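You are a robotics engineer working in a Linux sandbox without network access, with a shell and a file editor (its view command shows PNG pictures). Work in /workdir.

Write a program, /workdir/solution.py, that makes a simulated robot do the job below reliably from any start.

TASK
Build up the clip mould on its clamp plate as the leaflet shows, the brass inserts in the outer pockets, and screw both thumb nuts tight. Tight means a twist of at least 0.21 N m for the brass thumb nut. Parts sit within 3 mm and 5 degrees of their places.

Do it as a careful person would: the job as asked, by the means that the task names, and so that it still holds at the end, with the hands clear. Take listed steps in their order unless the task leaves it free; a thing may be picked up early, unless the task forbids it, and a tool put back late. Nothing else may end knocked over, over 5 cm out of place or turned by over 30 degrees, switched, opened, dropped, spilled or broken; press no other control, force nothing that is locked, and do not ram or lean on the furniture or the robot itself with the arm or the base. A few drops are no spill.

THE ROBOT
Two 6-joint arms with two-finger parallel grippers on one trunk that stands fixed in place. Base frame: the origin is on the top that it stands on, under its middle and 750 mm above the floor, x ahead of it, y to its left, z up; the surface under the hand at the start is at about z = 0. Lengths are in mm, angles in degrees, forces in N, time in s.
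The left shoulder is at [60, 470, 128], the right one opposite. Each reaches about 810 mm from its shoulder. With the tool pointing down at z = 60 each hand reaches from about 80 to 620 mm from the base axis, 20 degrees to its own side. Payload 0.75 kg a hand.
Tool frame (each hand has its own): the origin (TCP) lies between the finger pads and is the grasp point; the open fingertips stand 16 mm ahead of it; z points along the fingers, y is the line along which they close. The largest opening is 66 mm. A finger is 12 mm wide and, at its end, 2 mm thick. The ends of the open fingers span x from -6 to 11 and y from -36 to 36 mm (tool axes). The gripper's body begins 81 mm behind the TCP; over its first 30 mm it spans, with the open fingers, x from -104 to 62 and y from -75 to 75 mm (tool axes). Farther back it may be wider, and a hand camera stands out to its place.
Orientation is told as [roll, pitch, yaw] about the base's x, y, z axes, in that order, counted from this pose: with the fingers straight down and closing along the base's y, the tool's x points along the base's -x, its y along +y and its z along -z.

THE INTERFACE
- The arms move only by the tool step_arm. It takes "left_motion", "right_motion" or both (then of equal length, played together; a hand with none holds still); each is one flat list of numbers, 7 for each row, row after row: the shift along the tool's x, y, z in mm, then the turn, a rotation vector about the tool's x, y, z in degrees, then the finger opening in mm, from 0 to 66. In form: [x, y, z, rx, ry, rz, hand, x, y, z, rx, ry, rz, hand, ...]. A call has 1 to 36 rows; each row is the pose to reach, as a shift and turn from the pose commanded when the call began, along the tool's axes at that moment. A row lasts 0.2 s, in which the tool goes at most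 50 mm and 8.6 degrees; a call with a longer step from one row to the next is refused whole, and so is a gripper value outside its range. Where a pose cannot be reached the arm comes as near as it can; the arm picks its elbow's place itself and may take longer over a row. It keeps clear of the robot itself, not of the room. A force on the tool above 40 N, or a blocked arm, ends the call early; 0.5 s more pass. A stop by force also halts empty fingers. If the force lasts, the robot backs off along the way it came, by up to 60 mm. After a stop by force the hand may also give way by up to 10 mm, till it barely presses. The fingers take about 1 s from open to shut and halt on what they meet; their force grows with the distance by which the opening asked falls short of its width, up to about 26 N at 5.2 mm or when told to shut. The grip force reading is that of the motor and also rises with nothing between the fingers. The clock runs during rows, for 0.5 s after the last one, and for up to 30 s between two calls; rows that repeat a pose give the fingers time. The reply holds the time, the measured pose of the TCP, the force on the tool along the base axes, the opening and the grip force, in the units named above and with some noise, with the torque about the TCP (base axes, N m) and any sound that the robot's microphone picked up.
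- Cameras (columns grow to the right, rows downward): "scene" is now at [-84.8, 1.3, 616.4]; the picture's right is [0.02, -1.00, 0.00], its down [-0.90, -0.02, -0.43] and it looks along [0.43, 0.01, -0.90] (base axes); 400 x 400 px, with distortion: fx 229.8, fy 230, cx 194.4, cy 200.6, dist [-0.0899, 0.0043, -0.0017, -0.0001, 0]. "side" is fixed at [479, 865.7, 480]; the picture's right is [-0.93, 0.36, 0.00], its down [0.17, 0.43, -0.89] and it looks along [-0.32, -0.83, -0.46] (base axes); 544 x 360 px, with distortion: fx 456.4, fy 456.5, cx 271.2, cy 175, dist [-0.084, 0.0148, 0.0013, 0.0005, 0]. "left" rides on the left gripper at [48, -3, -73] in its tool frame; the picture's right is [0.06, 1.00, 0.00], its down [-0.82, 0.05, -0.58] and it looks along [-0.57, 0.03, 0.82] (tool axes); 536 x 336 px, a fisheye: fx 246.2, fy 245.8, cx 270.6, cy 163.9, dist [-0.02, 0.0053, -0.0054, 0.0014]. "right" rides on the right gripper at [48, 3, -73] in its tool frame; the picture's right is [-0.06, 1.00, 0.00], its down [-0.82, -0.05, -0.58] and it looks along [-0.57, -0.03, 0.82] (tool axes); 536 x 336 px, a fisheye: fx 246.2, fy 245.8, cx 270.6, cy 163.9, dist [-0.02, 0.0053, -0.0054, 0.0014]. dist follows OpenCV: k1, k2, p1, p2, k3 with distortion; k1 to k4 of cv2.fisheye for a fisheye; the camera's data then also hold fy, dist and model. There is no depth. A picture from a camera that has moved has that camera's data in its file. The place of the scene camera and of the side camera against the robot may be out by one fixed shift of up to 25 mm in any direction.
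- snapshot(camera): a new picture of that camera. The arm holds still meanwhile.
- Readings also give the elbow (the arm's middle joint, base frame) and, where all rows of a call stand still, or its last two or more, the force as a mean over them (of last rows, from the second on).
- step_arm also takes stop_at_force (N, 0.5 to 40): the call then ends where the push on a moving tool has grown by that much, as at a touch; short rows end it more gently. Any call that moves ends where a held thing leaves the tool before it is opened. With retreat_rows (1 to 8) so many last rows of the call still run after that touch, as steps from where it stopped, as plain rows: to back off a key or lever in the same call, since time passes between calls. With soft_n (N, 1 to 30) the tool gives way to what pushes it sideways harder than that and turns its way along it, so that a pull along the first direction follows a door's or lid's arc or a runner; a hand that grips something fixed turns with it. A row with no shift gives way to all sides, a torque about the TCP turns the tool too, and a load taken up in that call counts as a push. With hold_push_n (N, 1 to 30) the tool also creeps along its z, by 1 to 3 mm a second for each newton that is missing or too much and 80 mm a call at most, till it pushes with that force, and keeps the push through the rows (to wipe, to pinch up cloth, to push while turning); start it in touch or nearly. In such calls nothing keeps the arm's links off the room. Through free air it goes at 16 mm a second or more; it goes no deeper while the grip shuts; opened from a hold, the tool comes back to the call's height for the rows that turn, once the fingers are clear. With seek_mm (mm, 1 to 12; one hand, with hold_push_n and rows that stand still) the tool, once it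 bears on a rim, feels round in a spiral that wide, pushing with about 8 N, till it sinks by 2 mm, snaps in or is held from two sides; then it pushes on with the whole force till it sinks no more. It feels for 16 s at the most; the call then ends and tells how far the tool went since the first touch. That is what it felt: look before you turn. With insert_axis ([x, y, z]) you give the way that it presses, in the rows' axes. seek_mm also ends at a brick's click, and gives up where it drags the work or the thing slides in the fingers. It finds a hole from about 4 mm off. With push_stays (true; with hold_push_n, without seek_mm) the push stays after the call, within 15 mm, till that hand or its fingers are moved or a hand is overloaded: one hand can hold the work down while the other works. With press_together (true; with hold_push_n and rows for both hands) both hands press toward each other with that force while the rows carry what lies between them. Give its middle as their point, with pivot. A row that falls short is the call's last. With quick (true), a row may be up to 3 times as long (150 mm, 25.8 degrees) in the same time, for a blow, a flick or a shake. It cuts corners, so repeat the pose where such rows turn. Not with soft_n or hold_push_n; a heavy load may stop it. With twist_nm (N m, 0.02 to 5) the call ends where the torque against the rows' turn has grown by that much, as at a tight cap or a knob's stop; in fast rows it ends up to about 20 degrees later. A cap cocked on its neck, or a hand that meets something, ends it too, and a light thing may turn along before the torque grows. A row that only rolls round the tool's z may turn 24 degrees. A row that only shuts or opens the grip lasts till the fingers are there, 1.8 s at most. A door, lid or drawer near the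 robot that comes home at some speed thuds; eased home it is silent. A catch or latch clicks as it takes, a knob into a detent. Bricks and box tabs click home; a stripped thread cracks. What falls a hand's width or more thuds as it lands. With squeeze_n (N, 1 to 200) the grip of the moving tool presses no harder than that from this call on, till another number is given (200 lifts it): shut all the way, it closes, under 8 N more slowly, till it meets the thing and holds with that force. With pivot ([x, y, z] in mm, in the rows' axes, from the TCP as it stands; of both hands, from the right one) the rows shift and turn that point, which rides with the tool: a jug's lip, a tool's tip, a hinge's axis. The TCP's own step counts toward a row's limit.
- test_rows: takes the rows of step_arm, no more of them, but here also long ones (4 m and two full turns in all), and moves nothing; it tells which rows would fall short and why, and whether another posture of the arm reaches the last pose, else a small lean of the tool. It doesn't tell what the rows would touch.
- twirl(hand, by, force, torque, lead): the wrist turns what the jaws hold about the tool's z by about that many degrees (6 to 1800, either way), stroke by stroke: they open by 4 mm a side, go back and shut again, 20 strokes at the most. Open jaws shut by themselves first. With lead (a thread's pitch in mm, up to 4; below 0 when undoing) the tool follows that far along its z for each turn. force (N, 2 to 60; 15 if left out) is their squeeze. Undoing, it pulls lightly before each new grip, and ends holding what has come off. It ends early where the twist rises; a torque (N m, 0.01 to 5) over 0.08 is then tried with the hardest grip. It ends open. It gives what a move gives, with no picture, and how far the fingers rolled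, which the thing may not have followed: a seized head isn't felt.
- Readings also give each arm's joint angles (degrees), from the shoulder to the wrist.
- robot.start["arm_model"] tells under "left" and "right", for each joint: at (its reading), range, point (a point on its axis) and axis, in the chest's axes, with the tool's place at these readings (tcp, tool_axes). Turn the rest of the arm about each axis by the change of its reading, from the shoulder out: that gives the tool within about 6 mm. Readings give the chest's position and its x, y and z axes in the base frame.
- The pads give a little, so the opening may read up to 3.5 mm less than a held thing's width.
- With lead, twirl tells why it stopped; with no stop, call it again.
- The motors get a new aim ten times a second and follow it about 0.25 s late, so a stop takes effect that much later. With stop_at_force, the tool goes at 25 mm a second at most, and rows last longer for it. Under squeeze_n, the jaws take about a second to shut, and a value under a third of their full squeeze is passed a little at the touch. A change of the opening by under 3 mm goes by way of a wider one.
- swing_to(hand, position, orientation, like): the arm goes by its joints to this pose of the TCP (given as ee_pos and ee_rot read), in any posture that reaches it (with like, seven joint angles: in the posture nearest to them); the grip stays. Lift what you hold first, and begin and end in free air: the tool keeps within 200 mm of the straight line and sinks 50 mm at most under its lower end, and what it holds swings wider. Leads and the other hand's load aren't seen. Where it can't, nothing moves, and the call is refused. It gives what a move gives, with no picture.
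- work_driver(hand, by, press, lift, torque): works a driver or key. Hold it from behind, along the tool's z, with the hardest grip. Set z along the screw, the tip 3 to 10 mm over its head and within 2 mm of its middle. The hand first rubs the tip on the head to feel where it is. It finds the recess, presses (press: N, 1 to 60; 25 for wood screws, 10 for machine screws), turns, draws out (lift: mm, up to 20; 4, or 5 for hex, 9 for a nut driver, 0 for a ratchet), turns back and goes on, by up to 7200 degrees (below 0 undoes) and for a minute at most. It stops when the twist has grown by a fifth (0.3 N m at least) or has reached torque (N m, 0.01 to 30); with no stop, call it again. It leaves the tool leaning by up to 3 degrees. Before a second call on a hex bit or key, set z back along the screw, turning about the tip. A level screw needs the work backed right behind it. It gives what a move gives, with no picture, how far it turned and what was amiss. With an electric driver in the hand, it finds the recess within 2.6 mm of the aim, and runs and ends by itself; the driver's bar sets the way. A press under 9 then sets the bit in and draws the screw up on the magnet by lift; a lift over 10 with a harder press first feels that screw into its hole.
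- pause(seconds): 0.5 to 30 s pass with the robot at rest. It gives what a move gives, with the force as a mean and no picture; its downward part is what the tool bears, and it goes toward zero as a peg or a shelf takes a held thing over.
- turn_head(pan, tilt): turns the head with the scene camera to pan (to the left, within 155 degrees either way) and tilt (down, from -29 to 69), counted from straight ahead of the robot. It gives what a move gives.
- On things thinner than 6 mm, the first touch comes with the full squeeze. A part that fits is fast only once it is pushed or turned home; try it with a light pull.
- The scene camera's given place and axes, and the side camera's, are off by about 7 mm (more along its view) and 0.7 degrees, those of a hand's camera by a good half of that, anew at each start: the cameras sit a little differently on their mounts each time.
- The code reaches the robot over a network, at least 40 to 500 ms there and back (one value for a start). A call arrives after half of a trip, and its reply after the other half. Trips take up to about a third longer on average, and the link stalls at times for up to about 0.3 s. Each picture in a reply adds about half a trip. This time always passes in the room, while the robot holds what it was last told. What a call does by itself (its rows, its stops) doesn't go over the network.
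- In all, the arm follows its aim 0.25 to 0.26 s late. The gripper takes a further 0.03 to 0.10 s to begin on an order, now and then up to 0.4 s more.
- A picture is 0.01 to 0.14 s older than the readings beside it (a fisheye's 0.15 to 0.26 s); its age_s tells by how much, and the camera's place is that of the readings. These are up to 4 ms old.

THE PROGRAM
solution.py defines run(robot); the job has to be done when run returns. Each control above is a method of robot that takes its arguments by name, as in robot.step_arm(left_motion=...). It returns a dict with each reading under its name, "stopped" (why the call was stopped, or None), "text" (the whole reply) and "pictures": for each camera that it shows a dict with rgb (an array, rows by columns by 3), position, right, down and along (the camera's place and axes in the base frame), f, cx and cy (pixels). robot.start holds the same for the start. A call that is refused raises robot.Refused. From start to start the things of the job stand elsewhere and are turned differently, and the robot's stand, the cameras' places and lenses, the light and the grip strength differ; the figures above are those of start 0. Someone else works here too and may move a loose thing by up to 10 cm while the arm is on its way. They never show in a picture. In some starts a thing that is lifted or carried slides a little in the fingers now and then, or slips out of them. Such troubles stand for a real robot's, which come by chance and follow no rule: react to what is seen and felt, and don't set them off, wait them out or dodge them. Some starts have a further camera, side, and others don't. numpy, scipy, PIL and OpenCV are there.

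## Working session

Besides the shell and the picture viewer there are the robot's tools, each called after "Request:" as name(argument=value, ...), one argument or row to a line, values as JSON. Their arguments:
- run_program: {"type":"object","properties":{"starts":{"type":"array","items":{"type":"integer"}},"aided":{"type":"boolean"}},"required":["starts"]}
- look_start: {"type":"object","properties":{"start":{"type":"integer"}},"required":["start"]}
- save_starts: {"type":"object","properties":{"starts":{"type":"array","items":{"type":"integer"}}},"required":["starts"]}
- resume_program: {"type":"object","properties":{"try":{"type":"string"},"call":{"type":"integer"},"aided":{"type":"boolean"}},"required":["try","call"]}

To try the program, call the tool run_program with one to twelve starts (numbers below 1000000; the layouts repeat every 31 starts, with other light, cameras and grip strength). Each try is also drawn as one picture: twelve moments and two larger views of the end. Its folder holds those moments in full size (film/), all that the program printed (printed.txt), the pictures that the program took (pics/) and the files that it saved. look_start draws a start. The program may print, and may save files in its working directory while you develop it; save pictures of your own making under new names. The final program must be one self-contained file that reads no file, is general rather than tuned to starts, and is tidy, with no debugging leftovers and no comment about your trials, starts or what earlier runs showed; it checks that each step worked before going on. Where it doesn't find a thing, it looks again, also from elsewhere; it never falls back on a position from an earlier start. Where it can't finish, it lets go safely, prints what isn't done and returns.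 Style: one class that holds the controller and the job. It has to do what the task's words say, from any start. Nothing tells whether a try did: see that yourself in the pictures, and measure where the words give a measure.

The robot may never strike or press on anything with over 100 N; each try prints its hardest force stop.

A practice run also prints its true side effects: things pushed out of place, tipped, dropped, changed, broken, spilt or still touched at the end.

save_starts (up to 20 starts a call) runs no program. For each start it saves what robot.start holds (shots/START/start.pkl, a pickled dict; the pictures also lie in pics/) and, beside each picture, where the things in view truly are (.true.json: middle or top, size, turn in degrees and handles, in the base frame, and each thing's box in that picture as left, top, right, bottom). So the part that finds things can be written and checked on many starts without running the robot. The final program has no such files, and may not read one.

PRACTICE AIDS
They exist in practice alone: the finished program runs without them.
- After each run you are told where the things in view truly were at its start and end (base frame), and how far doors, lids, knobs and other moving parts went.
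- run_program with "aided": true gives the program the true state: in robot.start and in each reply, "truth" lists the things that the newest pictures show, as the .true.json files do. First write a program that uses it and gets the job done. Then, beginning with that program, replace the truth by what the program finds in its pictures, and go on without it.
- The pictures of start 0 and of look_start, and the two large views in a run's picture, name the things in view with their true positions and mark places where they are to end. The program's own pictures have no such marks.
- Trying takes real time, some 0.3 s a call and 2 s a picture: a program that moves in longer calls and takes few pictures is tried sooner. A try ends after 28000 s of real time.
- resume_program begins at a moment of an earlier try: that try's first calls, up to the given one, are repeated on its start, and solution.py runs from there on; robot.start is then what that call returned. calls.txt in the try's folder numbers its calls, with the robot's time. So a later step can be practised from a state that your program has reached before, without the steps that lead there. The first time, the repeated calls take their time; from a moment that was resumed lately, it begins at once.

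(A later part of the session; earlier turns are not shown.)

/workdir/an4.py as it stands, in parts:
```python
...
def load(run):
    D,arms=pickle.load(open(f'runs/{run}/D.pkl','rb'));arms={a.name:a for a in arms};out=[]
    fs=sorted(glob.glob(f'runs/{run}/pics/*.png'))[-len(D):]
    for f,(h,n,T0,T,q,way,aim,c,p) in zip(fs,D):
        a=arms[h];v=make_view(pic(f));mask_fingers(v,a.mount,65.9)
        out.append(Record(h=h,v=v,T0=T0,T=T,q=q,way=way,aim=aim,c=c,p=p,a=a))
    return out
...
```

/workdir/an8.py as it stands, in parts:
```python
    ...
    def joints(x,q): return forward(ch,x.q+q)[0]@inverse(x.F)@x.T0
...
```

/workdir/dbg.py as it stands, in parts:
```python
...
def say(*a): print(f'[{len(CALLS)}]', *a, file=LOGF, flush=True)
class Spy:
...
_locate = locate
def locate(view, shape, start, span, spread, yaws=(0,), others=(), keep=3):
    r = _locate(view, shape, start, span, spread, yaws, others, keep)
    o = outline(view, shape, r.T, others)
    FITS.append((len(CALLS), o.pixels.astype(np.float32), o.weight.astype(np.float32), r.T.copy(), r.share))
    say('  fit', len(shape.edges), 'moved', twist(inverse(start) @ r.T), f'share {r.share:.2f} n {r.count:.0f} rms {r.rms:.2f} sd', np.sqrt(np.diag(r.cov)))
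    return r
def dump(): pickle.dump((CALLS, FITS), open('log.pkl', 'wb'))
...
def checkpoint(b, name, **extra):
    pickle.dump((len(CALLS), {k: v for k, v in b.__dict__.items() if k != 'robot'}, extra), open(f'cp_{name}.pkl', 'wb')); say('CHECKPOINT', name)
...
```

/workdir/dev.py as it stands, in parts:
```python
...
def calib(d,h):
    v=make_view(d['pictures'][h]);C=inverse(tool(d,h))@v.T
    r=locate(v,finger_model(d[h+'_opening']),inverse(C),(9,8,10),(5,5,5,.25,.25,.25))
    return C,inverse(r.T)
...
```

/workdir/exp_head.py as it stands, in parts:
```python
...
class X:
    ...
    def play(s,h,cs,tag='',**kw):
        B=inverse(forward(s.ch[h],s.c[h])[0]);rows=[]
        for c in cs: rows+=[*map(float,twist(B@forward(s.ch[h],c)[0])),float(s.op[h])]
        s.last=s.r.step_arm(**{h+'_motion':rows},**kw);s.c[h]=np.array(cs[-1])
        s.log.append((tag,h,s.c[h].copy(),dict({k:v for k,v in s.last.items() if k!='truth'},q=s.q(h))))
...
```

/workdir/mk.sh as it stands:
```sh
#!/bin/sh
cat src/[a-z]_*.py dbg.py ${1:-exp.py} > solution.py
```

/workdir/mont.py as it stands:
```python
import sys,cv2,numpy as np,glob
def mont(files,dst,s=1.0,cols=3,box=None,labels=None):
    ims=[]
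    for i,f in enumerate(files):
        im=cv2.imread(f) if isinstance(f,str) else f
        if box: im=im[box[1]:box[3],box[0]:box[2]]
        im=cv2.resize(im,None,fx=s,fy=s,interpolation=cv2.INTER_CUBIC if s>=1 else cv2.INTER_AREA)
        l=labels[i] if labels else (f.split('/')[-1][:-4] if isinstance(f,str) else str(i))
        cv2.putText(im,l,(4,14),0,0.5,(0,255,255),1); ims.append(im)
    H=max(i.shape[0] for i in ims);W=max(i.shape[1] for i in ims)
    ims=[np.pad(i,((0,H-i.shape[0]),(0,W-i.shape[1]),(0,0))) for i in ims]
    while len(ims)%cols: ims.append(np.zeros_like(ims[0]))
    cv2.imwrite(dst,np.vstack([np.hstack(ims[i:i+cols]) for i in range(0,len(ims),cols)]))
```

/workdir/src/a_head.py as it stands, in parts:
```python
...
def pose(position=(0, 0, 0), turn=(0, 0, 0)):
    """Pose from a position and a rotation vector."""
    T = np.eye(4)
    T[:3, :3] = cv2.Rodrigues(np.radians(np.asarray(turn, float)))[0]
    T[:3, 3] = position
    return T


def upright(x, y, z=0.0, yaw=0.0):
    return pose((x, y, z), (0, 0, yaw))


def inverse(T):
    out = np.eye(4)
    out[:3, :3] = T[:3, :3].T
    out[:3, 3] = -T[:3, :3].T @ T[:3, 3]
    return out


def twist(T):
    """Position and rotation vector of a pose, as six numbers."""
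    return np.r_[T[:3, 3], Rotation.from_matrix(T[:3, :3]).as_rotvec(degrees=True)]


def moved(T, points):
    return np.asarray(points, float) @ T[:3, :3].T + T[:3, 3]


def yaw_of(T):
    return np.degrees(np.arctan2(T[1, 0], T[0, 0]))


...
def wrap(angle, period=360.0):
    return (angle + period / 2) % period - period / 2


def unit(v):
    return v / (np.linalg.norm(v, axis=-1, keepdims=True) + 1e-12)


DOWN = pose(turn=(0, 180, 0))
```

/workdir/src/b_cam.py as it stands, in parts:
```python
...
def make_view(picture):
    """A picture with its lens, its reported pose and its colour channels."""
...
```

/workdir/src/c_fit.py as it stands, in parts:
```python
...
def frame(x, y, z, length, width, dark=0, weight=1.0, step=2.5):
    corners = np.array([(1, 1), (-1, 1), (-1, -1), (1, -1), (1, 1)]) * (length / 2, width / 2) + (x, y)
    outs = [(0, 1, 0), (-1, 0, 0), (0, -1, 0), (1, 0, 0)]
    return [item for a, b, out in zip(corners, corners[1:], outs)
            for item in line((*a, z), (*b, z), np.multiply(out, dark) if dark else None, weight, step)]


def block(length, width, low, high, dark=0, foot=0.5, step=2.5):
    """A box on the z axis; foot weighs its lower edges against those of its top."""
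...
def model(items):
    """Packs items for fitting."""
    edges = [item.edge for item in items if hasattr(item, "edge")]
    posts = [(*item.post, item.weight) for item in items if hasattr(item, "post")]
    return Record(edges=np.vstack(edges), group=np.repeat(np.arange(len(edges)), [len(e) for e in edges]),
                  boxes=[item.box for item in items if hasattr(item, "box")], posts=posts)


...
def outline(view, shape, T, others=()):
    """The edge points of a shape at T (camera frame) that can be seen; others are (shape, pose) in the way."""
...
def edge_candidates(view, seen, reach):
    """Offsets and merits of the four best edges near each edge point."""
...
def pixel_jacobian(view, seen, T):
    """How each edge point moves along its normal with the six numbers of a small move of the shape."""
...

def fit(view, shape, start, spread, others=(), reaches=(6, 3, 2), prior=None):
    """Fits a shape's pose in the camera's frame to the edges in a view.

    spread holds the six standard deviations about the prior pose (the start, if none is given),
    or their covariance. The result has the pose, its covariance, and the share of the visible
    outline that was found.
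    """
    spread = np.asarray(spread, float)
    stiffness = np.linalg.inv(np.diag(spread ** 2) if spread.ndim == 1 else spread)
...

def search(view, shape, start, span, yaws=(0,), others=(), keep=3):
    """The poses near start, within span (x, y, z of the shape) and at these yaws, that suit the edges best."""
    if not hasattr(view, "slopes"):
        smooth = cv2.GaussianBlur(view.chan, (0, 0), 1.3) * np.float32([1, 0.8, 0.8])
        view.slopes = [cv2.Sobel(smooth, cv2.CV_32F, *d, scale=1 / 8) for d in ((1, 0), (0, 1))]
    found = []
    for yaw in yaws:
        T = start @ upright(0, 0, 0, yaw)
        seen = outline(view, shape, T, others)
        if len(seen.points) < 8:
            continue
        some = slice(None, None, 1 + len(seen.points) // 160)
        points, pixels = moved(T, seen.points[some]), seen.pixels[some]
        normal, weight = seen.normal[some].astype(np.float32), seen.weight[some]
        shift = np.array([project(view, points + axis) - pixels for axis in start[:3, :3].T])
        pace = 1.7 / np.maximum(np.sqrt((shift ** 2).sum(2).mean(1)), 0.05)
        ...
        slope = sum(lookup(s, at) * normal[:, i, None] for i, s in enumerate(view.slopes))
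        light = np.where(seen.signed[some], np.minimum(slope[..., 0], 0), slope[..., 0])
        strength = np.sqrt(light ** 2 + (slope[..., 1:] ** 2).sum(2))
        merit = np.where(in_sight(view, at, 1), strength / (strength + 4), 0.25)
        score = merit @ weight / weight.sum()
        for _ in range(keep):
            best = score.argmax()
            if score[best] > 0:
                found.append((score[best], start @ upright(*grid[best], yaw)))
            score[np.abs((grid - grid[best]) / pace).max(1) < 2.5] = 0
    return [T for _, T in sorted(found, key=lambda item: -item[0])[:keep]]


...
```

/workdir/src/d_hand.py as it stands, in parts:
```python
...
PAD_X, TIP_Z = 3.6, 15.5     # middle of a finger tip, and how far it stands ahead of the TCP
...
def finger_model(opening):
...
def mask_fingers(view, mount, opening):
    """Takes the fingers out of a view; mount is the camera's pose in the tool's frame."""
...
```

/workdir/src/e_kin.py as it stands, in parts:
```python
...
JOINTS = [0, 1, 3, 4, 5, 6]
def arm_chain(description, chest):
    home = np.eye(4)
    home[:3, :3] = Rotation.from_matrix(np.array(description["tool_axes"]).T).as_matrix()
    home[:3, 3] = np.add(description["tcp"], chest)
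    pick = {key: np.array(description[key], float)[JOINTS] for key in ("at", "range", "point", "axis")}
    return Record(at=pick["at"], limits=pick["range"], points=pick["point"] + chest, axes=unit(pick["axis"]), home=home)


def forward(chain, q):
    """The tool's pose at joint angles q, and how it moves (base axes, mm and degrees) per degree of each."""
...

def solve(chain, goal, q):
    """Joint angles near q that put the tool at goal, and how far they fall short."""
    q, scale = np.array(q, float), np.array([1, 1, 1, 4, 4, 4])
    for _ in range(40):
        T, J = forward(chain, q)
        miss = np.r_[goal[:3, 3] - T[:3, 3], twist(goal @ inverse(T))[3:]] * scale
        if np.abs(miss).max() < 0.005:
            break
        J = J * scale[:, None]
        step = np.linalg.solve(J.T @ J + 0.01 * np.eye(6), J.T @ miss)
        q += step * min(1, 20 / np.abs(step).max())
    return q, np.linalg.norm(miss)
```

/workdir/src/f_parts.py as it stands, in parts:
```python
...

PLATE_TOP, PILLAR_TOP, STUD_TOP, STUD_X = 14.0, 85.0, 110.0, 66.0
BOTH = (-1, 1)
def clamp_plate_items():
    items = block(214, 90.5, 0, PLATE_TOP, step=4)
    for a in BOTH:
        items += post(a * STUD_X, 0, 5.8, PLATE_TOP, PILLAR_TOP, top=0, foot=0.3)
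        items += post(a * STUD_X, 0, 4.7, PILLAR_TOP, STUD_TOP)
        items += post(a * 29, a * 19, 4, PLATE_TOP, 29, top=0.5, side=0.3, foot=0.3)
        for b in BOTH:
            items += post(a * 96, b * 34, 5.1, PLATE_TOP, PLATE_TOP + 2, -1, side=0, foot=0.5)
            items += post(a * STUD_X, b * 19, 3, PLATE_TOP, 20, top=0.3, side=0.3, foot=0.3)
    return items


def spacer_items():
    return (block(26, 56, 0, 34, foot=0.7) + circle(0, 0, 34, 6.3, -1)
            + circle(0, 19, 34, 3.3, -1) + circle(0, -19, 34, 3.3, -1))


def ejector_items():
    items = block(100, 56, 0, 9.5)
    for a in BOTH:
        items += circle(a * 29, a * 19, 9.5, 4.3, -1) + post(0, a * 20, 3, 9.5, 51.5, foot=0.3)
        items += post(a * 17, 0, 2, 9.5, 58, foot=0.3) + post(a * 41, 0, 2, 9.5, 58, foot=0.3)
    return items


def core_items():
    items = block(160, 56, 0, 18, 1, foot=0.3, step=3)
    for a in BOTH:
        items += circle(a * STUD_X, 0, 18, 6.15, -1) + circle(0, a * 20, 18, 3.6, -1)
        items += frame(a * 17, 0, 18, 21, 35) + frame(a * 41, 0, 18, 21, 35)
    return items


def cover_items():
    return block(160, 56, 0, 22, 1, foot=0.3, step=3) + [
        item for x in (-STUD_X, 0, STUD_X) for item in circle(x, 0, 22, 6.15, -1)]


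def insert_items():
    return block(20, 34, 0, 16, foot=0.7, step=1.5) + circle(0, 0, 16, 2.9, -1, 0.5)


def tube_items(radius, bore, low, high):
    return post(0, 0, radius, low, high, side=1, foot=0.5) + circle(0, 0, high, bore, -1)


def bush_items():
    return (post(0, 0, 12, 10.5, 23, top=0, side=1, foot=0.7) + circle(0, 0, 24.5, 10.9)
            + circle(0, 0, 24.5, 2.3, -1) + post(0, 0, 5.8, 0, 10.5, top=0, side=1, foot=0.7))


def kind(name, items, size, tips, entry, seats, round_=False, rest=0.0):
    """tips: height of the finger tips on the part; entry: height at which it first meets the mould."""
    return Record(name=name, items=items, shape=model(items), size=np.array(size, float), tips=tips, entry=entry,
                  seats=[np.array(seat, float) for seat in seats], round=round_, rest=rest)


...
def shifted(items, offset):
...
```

```bash
cd /workdir; python - <<'E'
import re
s=open('src/c_fit.py').read()
a=s.index('def fit(');b=s.index('def search(')
s=s[:a]+'''def fit(view, shape, start, prior, doubt, others=(), reaches=(5, 3, 2)):
    """Fits a shape's pose in the camera's frame to the edges in a view.

    doubt is the covariance of the prior pose. The result has the pose, its covariance, the share
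    of the visible outline that was found, and how far it strays from the prior.
    """
    stiffness = np.linalg.inv(doubt)
    T, result = start, Record(T=prior, cov=doubt, share=0.0, count=0.0, rms=1.0, stray=0.0)
    for reach in reaches:
        seen = outline(view, shape, T, others)
        if len(seen.points) < 8:
            return result
        where, merit = edge_candidates(view, seen, reach)
        J, off, step = pixel_jacobian(view, seen, T), twist(inverse(prior) @ T), np.zeros(6)
        for scale in np.geomspace(max(0.6 * reach, 1.0), max(0.2 * reach, 0.7), 6):
            miss = where - (J @ step)[:, None]
            vote = merit / (1 + (miss / scale) ** 2) ** 2
            pick = vote.argmax(1)[:, None]
            miss, vote = np.take_along_axis(miss, pick, 1)[:, 0], np.take_along_axis(vote, pick, 1)[:, 0]
            w = 0.5 * vote * seen.weight / scale ** 2
            H = J.T @ (J * w[:, None]) + stiffness
            step = step + np.linalg.solve(H, J.T @ (w * miss) - stiffness @ (off + step))
        T = T @ pose(step[:3], step[3:])
        good = seen.weight * (np.abs(miss) < 1.0) * (vote > 0.08)
        result = Record(T=T, cov=np.linalg.inv(H), share=good.sum() / seen.weight.sum(), count=good.sum(),
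                        rms=np.sqrt((good * miss ** 2).sum() / max(good.sum(), 1e-6)),
                        stray=np.sqrt((off + step) @ stiffness @ (off + step)))
    return result


'''+s[b:]
s=s.replace('def search(view, shape, start, span, yaws=(0,), others=(), keep=3):','def search(view, shape, start, span, turns, others=(), keep=3):')
s=s.replace('and at these yaws, that','and at these turns, that').replace('''    for yaw in yaws:
        T = start @ upright(0, 0, 0, yaw)''','''    for turn in turns:
        T = start @ pose(turn=turn)''').replace('start @ upright(*grid[best], yaw)','start @ pose(grid[best], turn)')
a=s.index('def locate(')
s=s[:a]+'''def locate(view, shape, prior, doubt, others=()):
    """Searches as far about the prior pose as its covariance asks for, and gives the best fit."""
    doubt = np.diag(np.square(doubt)) if np.ndim(doubt) == 1 else doubt
    spread = np.sqrt(np.diag(doubt))
    tips = [(-1.2 * s, 0, 1.2 * s) if s > 1.8 else (0,) for s in spread[3:5]]
    yaws = np.arange(-int(spread[5] / 2), int(spread[5] / 2) + 1) * 4.0
    turns = [(a, b, yaw) for a in tips[0] for b in tips[1] for yaw in yaws]
    starts = search(view, shape, prior, 2.5 * spread[:3] + 1, turns, others, 2 + len(turns) // 5)
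    fits = [fit(view, shape, T, prior, doubt, others) for T in [prior] + starts]
    return max(fits, key=lambda result: result.share - 0.2 * result.rms - 0.003 * result.stray ** 2)
'''
open('src/c_fit.py','w').write(s)
s=open('src/a_head.py').read()
s=s.replace("return np.r_[T[:3, 3], Rotation.from_matrix(T[:3, :3]).as_rotvec(degrees=True)]","""R = T[:3, :3]
    axis = np.array([R[2, 1] - R[1, 2], R[0, 2] - R[2, 0], R[1, 0] - R[0, 1]]) / 2
    angle = np.degrees(np.arctan2(np.linalg.norm(axis), (np.trace(R) - 1) / 2))
    return np.concatenate([T[:3, 3], unit(axis) * angle])""")
open('src/a_head.py','w').write(s)
s=open('src/e_kin.py').read()
s=s.replace('def solve(chain, goal, q):','def solve(kinematics, goal, q):').replace('T, J = forward(chain, q)\n        miss','T, J = kinematics(q)\n        miss')
s+='''

# What is unknown about an arm, with its spread: the joints' zeros, their sag, the arm's foot, the
# camera's mount, and a rest that changes from place to place.
ZEROS, SAG, FOOT, MOUNT, REST = slice(0, 6), slice(6, 9), slice(9, 15), slice(15, 21), slice(21, 27)
ARM_SPREAD = np.array([2, 1, 1, 2.5, 2.5, 2.5] + [0.6, 0.6, 0.6] + [1, 1, 1.5, 0.2, 0.2, 0.01]
                      + [0.6, 0.6, 0.8, 0.3, 0.3, 0.3] + [0.6, 0.6, 0.8, 0.2, 0.2, 0.15])
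MOULD, PART = slice(54, 57), slice(57, 60)       # x, y and yaw of the mould and of the part that is looked at


def true_tool(chain, errors, q):
    """Like forward, for an arm with these errors."""
    lean, stretch = np.sin(np.radians([q[1], q[1] + q[2]])) - (0.4, 0.9)
    a, b, c = errors[SAG]
    T, J = forward(chain, q + errors[ZEROS] + (0, a * lean + b * stretch, c * stretch, 0, 0, 0))
    foot = pose(chain.points[0])
    T = foot @ pose(*errors[FOOT].reshape(2, 3)) @ inverse(foot) @ T
    return pose(T[:3, 3]) @ pose(*errors[REST].reshape(2, 3)) @ pose(-T[:3, 3]) @ T, J
'''
open('src/e_kin.py','w').write(s)
s=open('src/f_parts.py').read()
s=s.replace('14.0, 85.0, 110.0, 66.0','16.0, 87.5, 112.3, 66.0').replace('block(214, 90.5, 0, PLATE_TOP, step=4)','block(214.5, 91, 1.6, PLATE_TOP, foot=0.3, step=4)').replace('4.7, PILLAR_TOP','4.67, PILLAR_TOP').replace('4, PLATE_TOP, 29,','3.85, PLATE_TOP, 32,').replace('5.1, PLATE_TOP, PLATE_TOP + 2,','5.15, PLATE_TOP, 18.7,').replace('3, PLATE_TOP, 20,','3.05, PLATE_TOP, 22,')
a=s.index('def kind(');b=s.index('KINDS =')
s=s[:a]+'''def kind(name, items, size, tips, catches, seats, round_=False, rest=0.0):
    """tips: height of the finger tips on the part; catches: heights at which it can catch on its way down."""
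    return Record(name=name, items=items, shape=model(items), size=np.array(size, float), tips=tips, catches=catches,
                  seats=[np.array(seat, float) for seat in seats], round=round_, rest=rest)


SPACER = kind("spacer", spacer_items(), (26, 56, 34), 18, (STUD_TOP, PILLAR_TOP, 22),
              [(a * STUD_X, 0, 16) for a in BOTH])
EJECTOR = kind("ejector plate", ejector_items(), (100, 56, 58), 3, (32,), [(0, 0, 16)])
SPRING = kind("spring", tube_items(7, 3.8, 0, 23), (14, 14, 23), 12, (67.5,), [(0, a * 20, 25.5) for a in BOTH], True)
CORE = kind("core plate", core_items(), (160, 56, 18), 4, (STUD_TOP, PILLAR_TOP, 74, 67.5), [(0, 0, 50)])
BRASS_INSERT = kind("brass insert", insert_items(), (20, 34, 16), 10, (74, 68), [(a * 41, 0, 60) for a in BOTH])
BLACK_INSERT = kind("black insert", insert_items(), (20, 34, 16), 10, (74, 68), [(a * 17, 0, 60) for a in BOTH])
COVER = kind("cover plate", cover_items(), (160, 56, 22), 7, (STUD_TOP, PILLAR_TOP, 76), [(0, 0, 68)])
BUSH = kind("sprue bush", bush_items(), (24, 24, 24.5), 14, (90,), [(0, 0, 79.5)], True)
RING = kind("locating ring", tube_items(24, 12.2, 0, 10), (48, 48, 10), 2.5, (104,), [(0, 0, 90)], True)
WASHER = kind("washer", tube_items(13, 5.4, 0, 5), (26, 26, 5), 0.5, (STUD_TOP,),
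              [(a * STUD_X, 0, 90) for a in BOTH], True, 13)
NUT = kind("thumb nut", tube_items(15, 5, 5.5, 17), (30, 30, 17), 7, (STUD_TOP,),
           [(a * STUD_X, 0, 95) for a in BOTH], True)
'''+s[b:]
open('src/f_parts.py','w').write(s)
s=open('dbg.py').read()
s=s.replace('def locate(view, shape, start, span, spread, yaws=(0,), others=(), keep=3):\n    r = _locate(view, shape, start, span, spread, yaws, others, keep)','def locate(view, shape, start, doubt, others=()):\n    r = _locate(view, shape, start, doubt, others)').replace("rms {r.rms:.2f} sd'","rms {r.rms:.2f} stray {r.stray:.1f} sd'")
open('dbg.py','w').write(s)
s=open('dev.py').read()
s=s.replace("inverse(C),(9,8,10),(5,5,5,.25,.25,.25))","inverse(C),(4,4,4,.25,.25,.25))")
open('dev.py','w').write(s)
E
cat > src/z_job.py <<'E'


# ---------------------------------------------------------------- the controller and the job

class Trouble(Exception):
    """A step did not work."""


TRAVEL_Z = 170.0
PLAY = np.array([0.16, 1.05, 0.40, 0.14, 0.24, 0.22])       # half the dead band of each joint, to begin with


class MouldBuilder:
    def __init__(self, robot):
        self.robot = robot
        start = robot.start
        self.state = np.zeros(60)
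        self.doubt = np.diag(np.r_[ARM_SPREAD, ARM_SPREAD, np.ones(6)] ** 2)
        self.arms = [Record(name=name, side=side, chain=arm_chain(start["arm_model"][name], start["chest position"]),
                            errors=slice(first, first + 27), jaws=66.0, held=None, looked_from=np.eye(4),
                            centre=np.zeros(6), play=PLAY.copy(), way=np.zeros(6),
                            play_doubt=np.tile(np.diag([0.5, 0.1]) ** 2, (6, 1, 1)))
                     for name, side, first in (("left", 1, 0), ("right", -1, 27))]
        self.read(start)
        for arm in self.arms:
            arm.aim = solve(lambda q: forward(arm.chain, q), pose(arm.T_read[:3, 3] + (0, 0, 3)) @ DOWN, arm.q)[0]
            view = make_view(start["pictures"][arm.name])
            found = locate(view, finger_model(arm.opening), inverse(view.T) @ arm.T_read, (4, 4, 4, 0.25, 0.25, 0.25))
            arm.mount = inverse(found.T)
        self.built = clamp_plate_items()

    # ------------------------------------------------------------ where things are

    def read(self, reply):
        self.reply = reply
        for arm in self.arms:
            G = pose(reply[arm.name + "_ee_pos"])
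            G[:3, :3] = Rotation.from_euler("xyz", reply[arm.name + "_ee_rot"], degrees=True).as_matrix()
            arm.T_read = G = G @ DOWN
            arm.opening = reply[arm.name + "_opening"]
            q = np.array(reply[arm.name + "_joint angles"], float)[JOINTS]
            T, J = forward(arm.chain, q)
            weight = 1 / np.array([0.1, 0.1, 0.1, 0.06, 0.06, 0.06])
            miss, J = np.r_[G[:3, 3] - T[:3, 3], twist(G @ inverse(T))[3:]] * weight, J * weight[:, None]
            arm.q = q + np.linalg.solve(J.T @ J + np.eye(6) / 0.04 ** 2, J.T @ miss)

    def kinematics(self, arm):
        return lambda q: true_tool(arm.chain, self.state[arm.errors], q)

    def tool(self, arm):
        return self.kinematics(arm)(arm.q)[0]

    def mount(self, arm, state=None):
        return arm.mount @ pose(*(self.state if state is None else state)[arm.errors][MOUNT].reshape(2, 3))

    def camera(self, arm, state=None):
        state = self.state if state is None else state
        return true_tool(arm.chain, state[arm.errors], arm.q)[0] @ self.mount(arm, state)

    def place(self, slot, z=0.0, state=None):
        x, y, yaw = (self.state if state is None else state)[slot]
        return upright(x, y, z, yaw)

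    def assume(self, slot, place, spread):
        """Starts the estimate of the mould or of a part anew."""
        self.state[slot] = place[0, 3], place[1, 3], yaw_of(place)
        self.doubt[slot, :] = self.doubt[:, slot] = 0
        self.doubt[slot, slot] = np.diag(np.square(spread))

    def look(self, arm):
        view = make_view(self.robot.snapshot(camera=arm.name)["pictures"][arm.name])
        way = twist(inverse(arm.looked_from) @ arm.T_read)
        keep = np.exp(-(np.linalg.norm(way[:3]) + np.linalg.norm(way[3:]) + 5) / 150)
        rest = np.arange(60)[arm.errors][REST]
        self.state[rest] *= keep
        self.doubt[rest, :] *= keep
        self.doubt[:, rest] *= keep
        self.doubt[rest, rest] += (1 - keep ** 2) * ARM_SPREAD[REST] ** 2
        arm.looked_from = arm.T_read
        view.T = self.camera(arm)
        mask_fingers(view, arm.mount, arm.opening)
        return view

    def sight(self, arm, view, shape, slot, z=0.0, least=0.55):
        """Finds the mould or a standing part in a view, and learns from it about that and about the arm."""
        prior = inverse(self.camera(arm)) @ self.place(slot, z)
        H = np.zeros((6, 60))
        for i in np.r_[arm.errors, slot]:
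            state = self.state + 0.01 * (np.arange(60) == i)
            H[:, i] = twist(inverse(self.camera(arm, state) @ prior) @ self.place(slot, z, state)) / 0.01
        S = H @ self.doubt @ H.T + np.diag([0.15, 0.15, 0.3, 0.15, 0.15, 0.05]) ** 2
        found = locate(view, shape, prior, S, [(arm.held.kind.shape, arm.held.T)] if arm.held else [])
        if found.share < least or found.count < 15:
            return False
        step = twist(inverse(prior) @ found.T)
        gain = self.doubt @ H.T @ np.linalg.inv(S)
        change = gain @ step
        self.state += change
        self.doubt -= gain @ (S - found.cov) @ gain.T
        self.doubt += np.diag(0.03 * change) ** 2
        view.T = self.camera(arm)
        return True

    def sight_held(self, arm, view):
        """Finds the held part, whose pose is kept in the camera's frame."""
        held = arm.held
        found = locate(view, held.kind.shape, held.T, (1, 0.7, 1, 1, 1.5, 0.01 if held.kind.round else 1))
        held.T = found.T
        return found.share > 0.5

    # ------------------------------------------------------------ moving

    def send(self, arm, aims, **options):
        """Commands a run of joint aims, in as many rows and calls as the limits ask for."""
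        rows, last = [], arm.aim
        for aim in aims:
            step = twist(inverse(forward(arm.chain, last)[0]) @ forward(arm.chain, aim)[0])
            count = int(max(np.linalg.norm(step[:3]) / 46, np.linalg.norm(step[3:]) / 8.2)) + 1
            rows += [last + (aim - last) * i / count for i in range(1, count + 1)]
            last = aim
        while rows:
            back = inverse(forward(arm.chain, arm.aim)[0])
            motion = []
            while rows and len(motion) < 36 and (not motion or np.linalg.norm(motion[-1][3:6]) < 165):
                arm.aim = rows.pop(0)
                motion.append([*twist(back @ forward(arm.chain, arm.aim)[0]), arm.jaws])
            self.read(self.robot.step_arm(**{arm.name + "_motion": np.ravel(motion).tolist()}, **options))

    def lead(self, arm, path):
        """The aims for a joint path: each joint is led by its dead band on the side to which it goes."""
        last, aims = arm.q.copy(), []
        for q in path:
            going = np.abs(q - last) > 0.04
            arm.way = np.where(going, np.sign(q - last), arm.way)
            last = np.where(going, q, last)
            aims.append(q + arm.centre + arm.way * arm.play)
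        return aims

    def follow(self, arm, path, hold=2, free=True, **options):
        before, aims = arm.q.copy(), self.lead(arm, path)
        self.send(arm, aims + aims[-1:] * hold, **options)
        if free:
            self.learn_play(arm, before)

    def learn_play(self, arm, before):
        """Updates the middle and the width of each joint's dead band from where it came to rest."""
        travel = np.abs(arm.q - before)
        for j in range(6):
            P = arm.play_doubt[j] + np.diag([0.003 + 0.004 * travel.max(), 0.0003 * travel.max() * PLAY[j] ** 2])
            if travel[j] > 0.12:
                h = np.array([1, arm.way[j]])
                gain = P @ h / (h @ P @ h + 0.02)
                miss = arm.aim[j] - arm.q[j] - arm.centre[j] - arm.way[j] * arm.play[j]
                arm.centre[j] += gain[0] * miss
                arm.play[j] = np.clip(arm.play[j] + gain[1] * miss, 0.4 * PLAY[j], 2 * PLAY[j])
                P = P - np.outer(gain, h @ P)
            arm.play_doubt[j] = P

    def joints_for(self, arm, goal, margin=4):
        """The joint angles that reach goal with the elbow up, or None."""
        offset = goal[:2, 3] - arm.chain.points[0, :2]
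        guess = arm.chain.at.copy()
        home = arm.chain.home[:2, 3] - arm.chain.points[0, :2]
        swing = wrap(np.degrees(np.arctan2(offset[1], offset[0]) - np.arctan2(home[1], home[0])))
        guess[0] += swing * arm.chain.axes[0, 2]
        guess[5] = wrap(guess[5] + (yaw_of(goal) - yaw_of(arm.chain.home) - swing) * np.sign(arm.chain.axes[5, 2]))
        q, short = solve(self.kinematics(arm), goal, guess)
        q[5] = wrap(q[5])
        inside = (q > arm.chain.limits[:, 0] + margin) & (q < arm.chain.limits[:, 1] - margin)
        return q if short < 0.1 and inside.all() else None

    def straight(self, arm, goal, pace=25.0):
        """The joint path of a straight move."""
        here = self.tool(arm)
        step = twist(inverse(here) @ goal)
        count = int(max(np.linalg.norm(step[:3]) / pace, np.linalg.norm(step[3:]) / 8)) + 1
        path, q = [], arm.q
        for share in np.arange(1, count + 1) / count:
            q = solve(self.kinematics(arm), here @ pose(step[:3] * share, step[3:] * share), q)[0]
            path.append(q)
        return path

    def move(self, arm, goal, pace=25.0, **options):
        self.follow(arm, self.straight(arm, goal, pace), **options)

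    def travel(self, arm, goal, level=TRAVEL_Z):
        """Rises, swings over at a safe height and comes down on goal."""
        kinematics, here = self.kinematics(arm), self.tool(arm)
        path = self.straight(arm, pose((0, 0, level - here[2, 3])) @ here, 30) if here[2, 3] < level - 10 else []
        first, drop = path[-1] if path else arm.q, max(level - goal[2, 3], 0)
        last = self.joints_for(arm, pose((0, 0, drop)) @ goal)
        if last is None:
            raise Trouble("a place is out of reach")
        count = int(max(np.abs(last - first) / (4.5, 5, 5, 7, 7, 7))) + 1
        for share in np.arange(1, count + 1) / count:
            q = first + (last - first) * share
            T = kinematics(q)[0]
            path.append(solve(kinematics, pose((0, 0, max(level - T[2, 3], 0))) @ T, q)[0])
        count = int(drop / 30 + 0.99)
        for i in range(count - 1, -1, -1):
            path.append(solve(kinematics, pose((0, 0, drop * i / count)) @ goal, path[-1])[0])
        self.follow(arm, path, hold=3)

    def settle(self, arm, goal, point, within, tries=5):
        """Nudges single joints until a point of the tool is at its goal: across, in height and in turn."""
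        scale = 1 / np.array([within[0], within[0], within[1], within[2], within[2], within[2]])
        for _ in range(tries):
            T, J = self.kinematics(arm)(arm.q)
            miss = np.r_[moved(goal, point) - moved(T, point), twist(goal @ inverse(T))[3:]] * scale
            if max(np.hypot(*miss[:2]), abs(miss[2]), np.hypot(*miss[3:5]), abs(miss[5])) < 1:
                break
            J[:3] += np.radians(np.cross(J[3:].T, T[:3, :3] @ point)).T
            J = J * scale[:, None]
            jitter = (J ** 2).sum(0) * np.array([0.05, 0.17, 0.14, 0.14, 0.14, 0.14]) ** 2
            best, step = np.inf, None
            for choice in range(1, 64):
                use = (choice >> np.arange(6)) % 2 > 0
                part = np.linalg.lstsq(J[:, use], miss, rcond=None)[0]
                cost = ((J[:, use] @ part - miss) ** 2).sum() + jitter[use].sum()
                if cost < best:
                    best, step = cost, np.zeros(6)
                    step[use] = part
            self.nudge(arm, step)

    def nudge(self, arm, step):
        """Turns some joints a little, and leaves the aims of the others as they are."""
        before, way = arm.q.copy(), np.sign(step)
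        aim = arm.q + step + arm.centre + way * arm.play
        further = way * np.maximum(way * aim, way * arm.aim + np.minimum(np.abs(step), 0.12))
        aim = np.where(way == arm.way, further, aim)
        arm.way = np.where(way != 0, way, arm.way)
        self.send(arm, [np.where(way != 0, aim, arm.aim)])
        self.learn_play(arm, before)

    def set_jaws(self, arm, opening, **options):
        arm.jaws = float(np.clip(opening, 0, 66))
        self.send(arm, [arm.aim] * 2, **options)

    def relax(self, arm):
        """Takes the push out of all joints."""
        self.send(arm, [arm.q + arm.centre] * 2)

    # ------------------------------------------------------------ handling

    def pick(self, arm, part, place, yaw):
        grip = upright(0, 0, part.tips + TIP_Z, yaw) @ DOWN @ pose((-PAD_X, 0, 0))
        width = part.size[1] if abs(wrap(yaw, 180)) < 45 else part.size[0]
        arm.jaws = min(width + 18, 66.0)
        self.assume(PART, place, (8, 8, 0.01 if part.round else 3))
        self.travel(arm, place @ pose((0, 0, 125 - part.tips - TIP_Z)) @ grip)
        self.sight(arm, self.look(arm), part.shape, PART, part.rest)
        above = part.size[2] - part.tips + 8
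        self.move(arm, self.place(PART, part.rest + above) @ grip, hold=3)
        self.sight(arm, self.look(arm), part.shape, PART, part.rest)
        place = self.place(PART, part.rest)
        self.settle(arm, pose((0, 0, above)) @ place @ grip, (0, 0, TIP_Z), (2, 5, 1.5))
        self.move(arm, pose((0, 0, 0.5)) @ place @ grip, 10)
        self.settle(arm, place @ grip, (0, 0, TIP_Z), (1.3, 1.2, 1.2))
        self.set_jaws(arm, 0)
        if abs(arm.opening + 1.5 - width) > 4:
            raise Trouble("the grip is empty")
        arm.held = Record(kind=part, T=inverse(self.camera(arm)) @ place)
        self.move(arm, pose((0, 0, 30)) @ place @ grip, 10, hold=3)
        self.sight_held(arm, self.look(arm))

    def carrying(self, arm, place):
        """The tool's pose that puts the held part at place."""
        return place @ inverse(self.mount(arm) @ arm.held.T)

    def offset(self, arm, seat):
        """Where the held part is, as seen from its seat."""
        return twist(inverse(seat) @ self.camera(arm) @ arm.held.T)

    def stir(self, arm, size, turn):
        """Rubs the held part about by the waist and the wrist alone, so that the push on it stays as it is."""
        J = np.linalg.norm(self.kinematics(arm)(arm.q)[1][:2], axis=0)
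        share = np.arange(1, 29) / 28
        swell = np.minimum(0.35 + share, 1)
        angle = 2 * np.pi * 4 * share
        aims = np.tile(arm.aim, (30, 1))
        middle = arm.aim - arm.way * arm.play
        aims[:, [0, 3, 4, 5]] = middle[[0, 3, 4, 5]]
        aims[:28, 0] += np.sin(angle) * (arm.play[0] + swell * 2 * size / J[0])
        aims[:28, 4] += np.cos(angle * 1.25) * (arm.play[4] + swell * size / J[4])
        aims[:28, 5] += np.sin(angle * 0.75) * (arm.play[5] + swell * turn)
        arm.way[[0, 3, 4, 5]] = 0
        self.send(arm, aims)

    def lower(self, arm, seat):
        """Lowers the held part on to its seat, and feels it in wherever it catches."""
        part = arm.held.kind
        stops = [z - seat[2, 3] for z in part.catches]
        for z in stops:
            if self.offset(arm, seat)[2] > z + 8:
                self.move(arm, self.carrying(arm, seat @ pose((0, 0, z + 2))), 8)
            self.move(arm, self.carrying(arm, seat @ pose((0, 0, z - 4))), 3, free=False)
            say('at', z, self.offset(arm, seat))
            for size in (1.5, 2.5, 3.5):
                if self.offset(arm, seat)[2] < z - 2:
                    break
                self.stir(arm, size, 0 if part.round else 0.4 * size)
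                say('  stirred', size, self.offset(arm, seat))
            else:
                if self.offset(arm, seat)[2] > z - 2:
                    return False
        self.move(arm, self.carrying(arm, seat @ pose((0, 0, -4))), 6, free=False)
        say('down', self.offset(arm, seat))
        return self.offset(arm, seat)[2] < 2

    def fit_part(self, arm, seat_at, yaw):
        part = arm.held.kind
        def seat():
            return self.place(MOULD) @ upright(*seat_at, yaw)
        def observe():
            view = self.look(arm)
            self.sight_held(arm, view)
            self.sight(arm, view, model(self.built), MOULD)
            say('seen', self.offset(arm, seat()))
        top = part.catches[0] - seat_at[2]
        if part.size[0] > 120:
            self.travel(arm, self.carrying(arm, pose((-115, 0, top + 12)) @ seat()))
            observe()
            self.move(arm, self.carrying(arm, seat() @ pose((0, 0, top + 10))))
        else:
            self.travel(arm, self.carrying(arm, seat() @ pose((0, 0, max(top + 12, 70 - seat_at[2])))))
            observe()
        self.move(arm, self.carrying(arm, seat() @ pose((0, 0, top + 4))), 8, hold=3)
        observe()
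        self.settle(arm, self.carrying(arm, seat() @ pose((0, 0, top + 4))),
                    (self.mount(arm) @ arm.held.T)[:3, 3], (0.6, 2, 0.6))
        say('settled', self.offset(arm, seat()))
        done = self.lower(arm, seat())
        observe()
        return done

    def release(self, arm):
        self.relax(arm)
        self.set_jaws(arm, arm.opening + 12)
        arm.held = None
        self.move(arm, pose((0, 0, 150 - self.tool(arm)[2, 3])) @ self.tool(arm), 15, hold=3)
E
cat > exp.py <<'E'
def calibrate(b):
    L,R=b.arms
    b.assume(MOULD,upright(266,0,0,90),(8,8,2))
    for a,o in ((R,L),(L,R)):
        b.travel(o,pose((250,o.side*420,260))@DOWN)
        for x,y,z,yaw in ((230,0,240,0),(266,60*a.side,170,-90*a.side),(310,30*a.side,140,180-20*a.side)):
            b.travel(a,upright(x,y,z,yaw)@DOWN);v=b.look(a);say(b.sight(a,v,model(b.built),MOULD),b.state[a.errors][:15],b.state[MOULD])
    b.travel(L,pose((250,420,260))@DOWN)
def grip_yaw(b,arm,place,options):
    c=[(abs(q[5]),y) for y in options for q in [b.joints_for(arm,place@upright(0,0,60,y)@DOWN)] if q is not None]
    return min(c)[1]
def do(b,arm,part,xyyaw,k,yaws=(0,180),syaws=(0,180)):
    o=b.arms[arm is b.arms[0]]
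    if abs(b.tool(o)[1,3])<300: b.travel(o,pose((250,o.side*420,260))@DOWN)
    place=upright(xyyaw[0],xyyaw[1],part.rest,xyyaw[2]);y=grip_yaw(b,arm,place,yaws)
    say('=====',part.name,k);b.pick(arm,part,place,y);say('open',arm.opening,'held',twist(b.mount(arm)@arm.held.T@upright(0,0,part.tips+TIP_Z,y)@DOWN))
    sy=grip_yaw(b,arm,b.place(MOULD)@pose(part.seats[k])@upright(0,0,0,y),syaws)
    ok=b.fit_part(arm,part.seats[k],sy);say('RESULT',part.name,ok)
    if not ok: raise Trouble('stuck')
    b.release(arm);b.built=b.built+shifted(part.items,part.seats[k])
    v=b.look(arm);b.sight(arm,v,model(b.built),MOULD)
    checkpoint(b,f'{part.name.split()[0]}{k}')
def steps(b):
    L,R=b.arms
    return [(L,SPACER,(246,312,83),1),(L,SPACER,(117,246,73),0),(L,EJECTOR,(129,45,103),0),(L,SPRING,(374,81,0),0),(L,SPRING,(192,393,0),1),
    (L,CORE,(368,326,-86),0),(R,BRASS_INSERT,(181,-133,-84),0),(R,BRASS_INSERT,(290,-225,-70),1),(R,BLACK_INSERT,(308,-179,-106),0),(R,BLACK_INSERT,(266,-273,-105),1),
    (R,COVER,(402,-75,-166),0),(R,BUSH,(108,-202,0),0),(R,RING,(450,-414,0),0),(R,WASHER,(442,-217,-4),0,(90,-90),(0,180)),(R,WASHER,(436,-320,-4),1,(90,-90),(0,180))]
def run(robot):
    b=MouldBuilder(Spy(robot))
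    try:
        calibrate(b);checkpoint(b,'cal')
        for s in steps(b):
            if s[1] is SPRING: s=s+((0,),(90,-90))
            do(b,*s)
    except Trouble as t: print('trouble',t)
    finally: dump()
E
./mk.sh; python -c "import solution"; rm -f dbg.txt
```

```text
(no output)
```

Request:
run_program(
  starts=[0],
)

```text
start 0: the program ran to its end; ended at 118 s after 51 calls; force stops 0; side effects: mould riser1 is still touched; picture: runs/011_start0/film.png
truly, at the start (base frame, mm): blue spacer block middle [246.0, 312.0, 17.0], turned 83.0 degrees; yellow return spring middle [374.0, 81.0, 12.0], turned 87.0 degrees; thick black washer middle [442.0, -217.0, 16.0], turned -94.0 degrees; blue spacer block middle [117.0, 246.0, 17.0], turned 73.0 degrees; yellow return spring middle [192.0, 393.0, 12.0], turned -96.0 degrees; thick black washer middle [436.0, -320.0, 16.0], turned -94.0 degrees; red ejector plate middle [129.0, 45.0, 29.0], turned 103.0 degrees; pocketed core plate middle [368.0, 326.0, 9.0], turned -86.0 degrees; brass core insert middle [181.0, -133.0, 8.0], turned -84.0 degrees; black core insert middle [308.0, -179.0, 8.0], turned -106.0 degrees; black core insert middle [266.0, -273.0, 8.0], turned -105.0 degrees; brass core insert middle [290.0, -225.0, 8.0], turned -70.0 degrees; cavity cover plate middle [402.0, -75.0, 11.0], turned -166.0 degrees; copper sprue bush middle [108.0, -202.0, 12.0], turned -5.0 degrees; steel locating ring middle [450.0, -414.0, 5.0], turned 18.0 degrees; brass thumb nut middle [344.0, -357.0, 9.0], turned -36.0 degrees
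truly, at the end (base frame, mm): blue spacer block middle [265.0, 66.0, 33.0], turned 90.0 degrees; yellow return spring middle [374.0, 81.0, 12.0], turned 87.0 degrees; thick black washer middle [442.0, -217.0, 16.0], turned -94.0 degrees; blue spacer block middle [117.0, 246.0, 48.0], turned 73.0 degrees; yellow return spring middle [192.0, 393.0, 12.0], turned -96.0 degrees; thick black washer middle [436.0, -320.0, 16.0], turned -94.0 degrees; red ejector plate middle [129.0, 45.0, 29.0], turned 103.0 degrees; pocketed core plate middle [368.0, 326.0, 9.0], turned -86.0 degrees; brass core insert middle [181.0, -133.0, 8.0], turned -84.0 degrees; black core insert middle [308.0, -179.0, 8.0], turned -106.0 degrees; black core insert middle [266.0, -273.0, 8.0], turned -105.0 degrees; brass core insert middle [290.0, -225.0, 8.0], turned -70.0 degrees; cavity cover plate middle [402.0, -75.0, 11.0], turned -166.0 degrees; copper sprue bush middle [108.0, -202.0, 12.0], turned -5.0 degrees; steel locating ring middle [450.0, -414.0, 5.0], turned 18.0 degrees; brass thumb nut middle [344.0, -357.0, 9.0], turned -36.0 degrees
trouble a place is out of reach
```

```bash
cd /workdir; cut -c1-170 runs/011_start0/dbg.txt | head -150
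```

```text
[0]   fit 104 moved [ 0.51  5.71 -3.48  0.23  0.01  0.1 ] share 0.99 n 103 rms 0.22 stray 2.0 sd [0.09 0.08 0.21 0.15 0.19 0.14]
[0]   fit 104 moved [-0.79  2.51  5.82  0.17  0.08 -0.08] share 0.99 n 103 rms 0.16 stray 1.8 sd [0.09 0.08 0.23 0.15 0.19 0.13]
[3]   fit 710 moved [-4.23  6.17  2.    1.15  0.41 -1.25] share 0.85 n 231 rms 0.30 stray 0.8 sd [0.16 0.18 0.42 0.22 0.24 0.12]
[3] True [ 0.31  0.22  0.09 -0.97 -1.07 -0.68  0.01  0.    0.   -0.   -0.02 -0.13 -0.01 -0.    0.  ] [266.25   1.47  89.48]
[5]   fit 710 moved [-1.19 -3.58 -0.54 -0.58  0.11  0.14] share 0.88 n 294 rms 0.33 stray 1.5 sd [0.16 0.11 0.31 0.15 0.17 0.06]
[5] True [ 0.2   0.25  0.01 -0.7  -0.68 -1.28  0.08 -0.01 -0.01 -0.01 -0.01 -0.18 -0.01 -0.    0.  ] [266.72   0.52  90.1 ]
[7]   fit 710 moved [ 0.15  0.45 -0.14 -0.01 -0.35  0.09] share 0.85 n 261 rms 0.33 stray 1.1 sd [0.1  0.13 0.19 0.15 0.12 0.08]
[7] True [ 0.25  0.26 -0.04 -0.74 -0.5  -0.99  0.11 -0.02 -0.03 -0.    0.   -0.24 -0.02 -0.02  0.  ] [266.17  -0.06  89.91]
[11]   fit 710 moved [-8.47 -5.48 -3.24 -2.67  0.17  1.06] share 0.89 n 235 rms 0.33 stray 1.7 sd [0.16 0.18 0.42 0.21 0.22 0.12]
[11] True [-1.61 -0.49 -0.06  2.42  1.62 -1.55 -0.03 -0.01 -0.    0.05  0.09  0.1  -0.03  0.02  0.  ] [264.67   0.07  90.32]
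[13]   fit 710 moved [ 1.58 -1.65  0.13 -0.58 -0.39 -0.02] share 0.89 n 296 rms 0.34 stray 1.3 sd [0.15 0.1  0.27 0.13 0.13 0.06]
[13] True [-1.67 -0.47 -0.03  2.78  1.7  -1.42 -0.15  0.02  0.    0.05  0.11 -0.02 -0.05  0.05  0.  ] [264.1    0.22  90.49]
[15]   fit 710 moved [ 0.14 -1.18  0.65 -0.14  0.09  0.03] share 0.87 n 281 rms 0.35 stray 1.1 sd [0.1  0.13 0.19 0.14 0.12 0.08]
[15] True [-1.56 -0.54  0.18  2.74  1.61 -1.29 -0.03  0.06  0.06  0.06  0.1   0.16 -0.07  0.09  0.  ] [263.73   0.4   90.56]
[17] CHECKPOINT cal
[17] ===== spacer 1
[19]   fit 231 moved [-1.72  4.53 -0.86  0.01 -0.02  0.73] share 1.00 n 127 rms 0.25 stray 0.7 sd [0.23 0.24 0.67 0.39 0.29 0.35]
[21]   fit 231 moved [ 0.54 -0.89  0.78 -0.07  0.12  0.07] share 0.91 n 126 rms 0.34 stray 1.4 sd [0.14 0.17 0.24 0.31 0.22 0.22]
[25]   fit 231 moved [ 0.27  0.33  0.18 -0.12  0.29  0.08] share 0.87 n 100 rms 0.39 stray 0.6 sd [0.14 0.2  0.21 0.39 0.24 0.28]
[25] open 55.9 held [ 3.61  0.5  -1.47 -0.22 -0.42  0.03]
[27]   fit 231 moved [ 0.06  0.04  0.16 -0.1   0.03  0.04] share 0.93 n 107 rms 0.35 stray 0.2 sd [0.14 0.19 0.2  0.38 0.23 0.26]
[27]   fit 710 moved [ 0.12 -0.19 -0.04 -0.13 -0.13  0.02] share 0.88 n 205 rms 0.35 stray 0.6 sd [0.15 0.12 0.28 0.16 0.19 0.07]
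[27] seen [  0.8    0.08 104.51  -0.17  -0.62   0.3 ]
[29]   fit 231 moved [0.   0.02 0.01 0.03 0.   0.02] share 0.92 n 106 rms 0.34 stray 0.0 sd [0.14 0.19 0.2  0.38 0.23 0.27]
[29]   fit 710 moved [ 0.23  0.02 -0.11 -0.06 -0.14 -0.  ] share 0.89 n 210 rms 0.38 stray 0.8 sd [0.14 0.12 0.26 0.15 0.17 0.06]
[29] seen [-0.01  0.07 98.27  0.06 -0.   -0.09]
[32] settled [ 0.1   0.09 98.41  0.06  0.01 -0.09]
[33] at 96.3 [-0.68 -0.45 92.06  0.2  -0.06  0.32]
[35] at 71.5 [-0.1   0.03 65.68  0.01  0.11  0.02]
[37] at 6.0 [ 0.45 -0.43  1.34 -0.14  0.25  0.27]
[38] down [ 0.23 -0.43 -0.41 -0.11  0.17 -0.04]
[39]   fit 231 moved [ 0.06  0.06 -0.1   0.06 -0.24  0.07] share 0.74 n 85 rms 0.35 stray 0.2 sd [0.17 0.2  0.22 0.41 0.29 0.3 ]
[39]   fit 710 moved [ 0.72 -1.07  0.72 -0.3   0.13  0.15] share 0.80 n 168 rms 0.44 stray 2.2 sd [0.09 0.09 0.17 0.09 0.11 0.06]
[39] seen [-0.4   0.44 -1.02  0.13 -0.22 -0.1 ]
[39] RESULT spacer True
[43]   fit 941 moved [-0.03  0.67 -0.33 -0.09 -0.15 -0.03] share 0.88 n 378 rms 0.39 stray 1.4 sd [0.13 0.09 0.24 0.11 0.1  0.05]
[43] CHECKPOINT spacer1
[43] ===== spacer 0
[45]   fit 231 moved [-2.97  2.21 -0.84  0.01 -0.08  0.31] share 1.00 n 128 rms 0.26 stray 0.8 sd [0.22 0.19 0.62 0.29 0.27 0.35]
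[47]   fit 231 moved [ 0.34 -0.2  -0.09  0.03 -0.05  0.04] share 0.91 n 125 rms 0.40 stray 0.6 sd [0.14 0.15 0.25 0.26 0.22 0.21]
[51]   fit 231 moved [ 0.05 -0.19  0.19  0.15  0.12  0.08] share 0.86 n 101 rms 0.35 stray 0.4 sd [0.14 0.2  0.21 0.39 0.24 0.27]
[51] open 55.9 held [ 3.31  0.57 -0.04  0.41  0.01 -0.09]
```

```bash
cd /workdir; cat > an9.py <<'E'
from dev import *
d=pickle.load(open('shots/0/start.pkl','rb'));ch=arm_chain(d['arm_model']['left'],(0,0,128));k=lambda q:forward(ch,q)
print(ch.points,ch.home[:3,3])
for pitch in (0,5,10,20):
  out=[]
  for z in (20,50,80,110,130,150,170,200,250,300):
    q=ch.at.copy();q[0]=0;q[5]=0;ok=[]
    for r in list(range(300,720,3))+list(range(300,0,-5)):
        if r==300: q=np.array([0,0,80,0,90,0.])
        q,s=solve(k,pose((60+r,470,z),(0,-pitch,0))@DOWN,q)
        if s<.1 and (q>ch.limits[:,0]+3).all() and (q<ch.limits[:,1]-3).all(): ok.append((r,q[2],q[4]))
    out.append(f'{z}:{min(ok)[0]}-{max(ok)[0]}(e{max(ok)[1]:.0f},p{max(ok)[2]:.0f})')
  print(pitch,*out)
# distances of parts from nearer arm
mx=[]
for S in range(31):
    T={}
    for f in glob.glob(f'shots/{S}/pics/*.true.json'):
        t=json.load(open(f));t=t if isinstance(t,list) else t.get('things',t)
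        for x in t: T[(x['name'],tuple(x['centre']))]=x
    r=[min(np.hypot(x['centre'][0]-60,x['centre'][1]-s*470) for s in (1,-1)) for x in T.values()]
    mx.append((len(T),int(min(r)),int(max(r))))
print(mx)
E
python an9.py
```

```text
[[ 60.  470.   80. ]
 [ 60.  470.  128. ]
 [161.3 338.5 384.9]
 [279.4 185.1 435.2]
 [338.5 108.4 460.4]
 [337.7 109.5 355.7]] [337.  110.5 260.7]
0 20:5-597(e20,p94) 50:5-591(e21,p97) 80:5-585(e19,p101) 110:5-576(e20,p103) 130:5-570(e18,p106) 150:5-561(e22,p106) 170:5-555(e16,p111) 200:5-540(e19,p113) 250:5-513(e15,p120) 300:30-474(e23,p122)
5 20:5-615(e19,p90) 50:5-609(e20,p92) 80:5-603(e18,p96) 110:5-594(e19,p98) 130:5-588(e17,p101) 150:5-579(e21,p101) 170:5-573(e14,p107) 200:5-558(e18,p108) 250:5-531(e14,p116) 300:15-495(e18,p119)
10 20:20-630(e24,p82) 50:5-627(e20,p87) 80:5-621(e18,p91) 110:5-612(e19,p93) 130:5-606(e18,p96) 150:5-597(e22,p96) 170:5-591(e16,p101) 200:5-576(e19,p102) 250:5-549(e17,p109) 300:5-513(e20,p113)
20 20:100-666(e22,p72) 50:45-663(e18,p77) 80:30-657(e17,p80) 110:15-648(e20,p82) 130:5-642(e19,p84) 150:5-636(e16,p88) 170:5-627(e20,p88) 200:5-615(e16,p93) 250:5-588(e17,p98) 300:5-555(e16,p104)
[(16, 152, 522), (16, 254, 590), (16, 217, 591), (16, 182, 497), (16, 240, 570), (16, 194, 569), (16, 132, 594), (16, 202, 564), (16, 168, 514), (16, 191, 599), (16, 162, 547), (16, 181, 595), (16, 173, 583), (16, 197, 567), (16, 175, 581), (16, 178, 517), (16, 193, 561), (16, 165, 593), (16, 119, 510), (16, 201, 522), (16, 196, 536), (16, 249, 530), (16, 145, 531), (16, 208, 555), (16, 216, 544), (16, 195, 570), (16, 154, 564), (16, 143, 563), (16, 152, 587), (16, 166, 569), (16, 246, 543)]
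```

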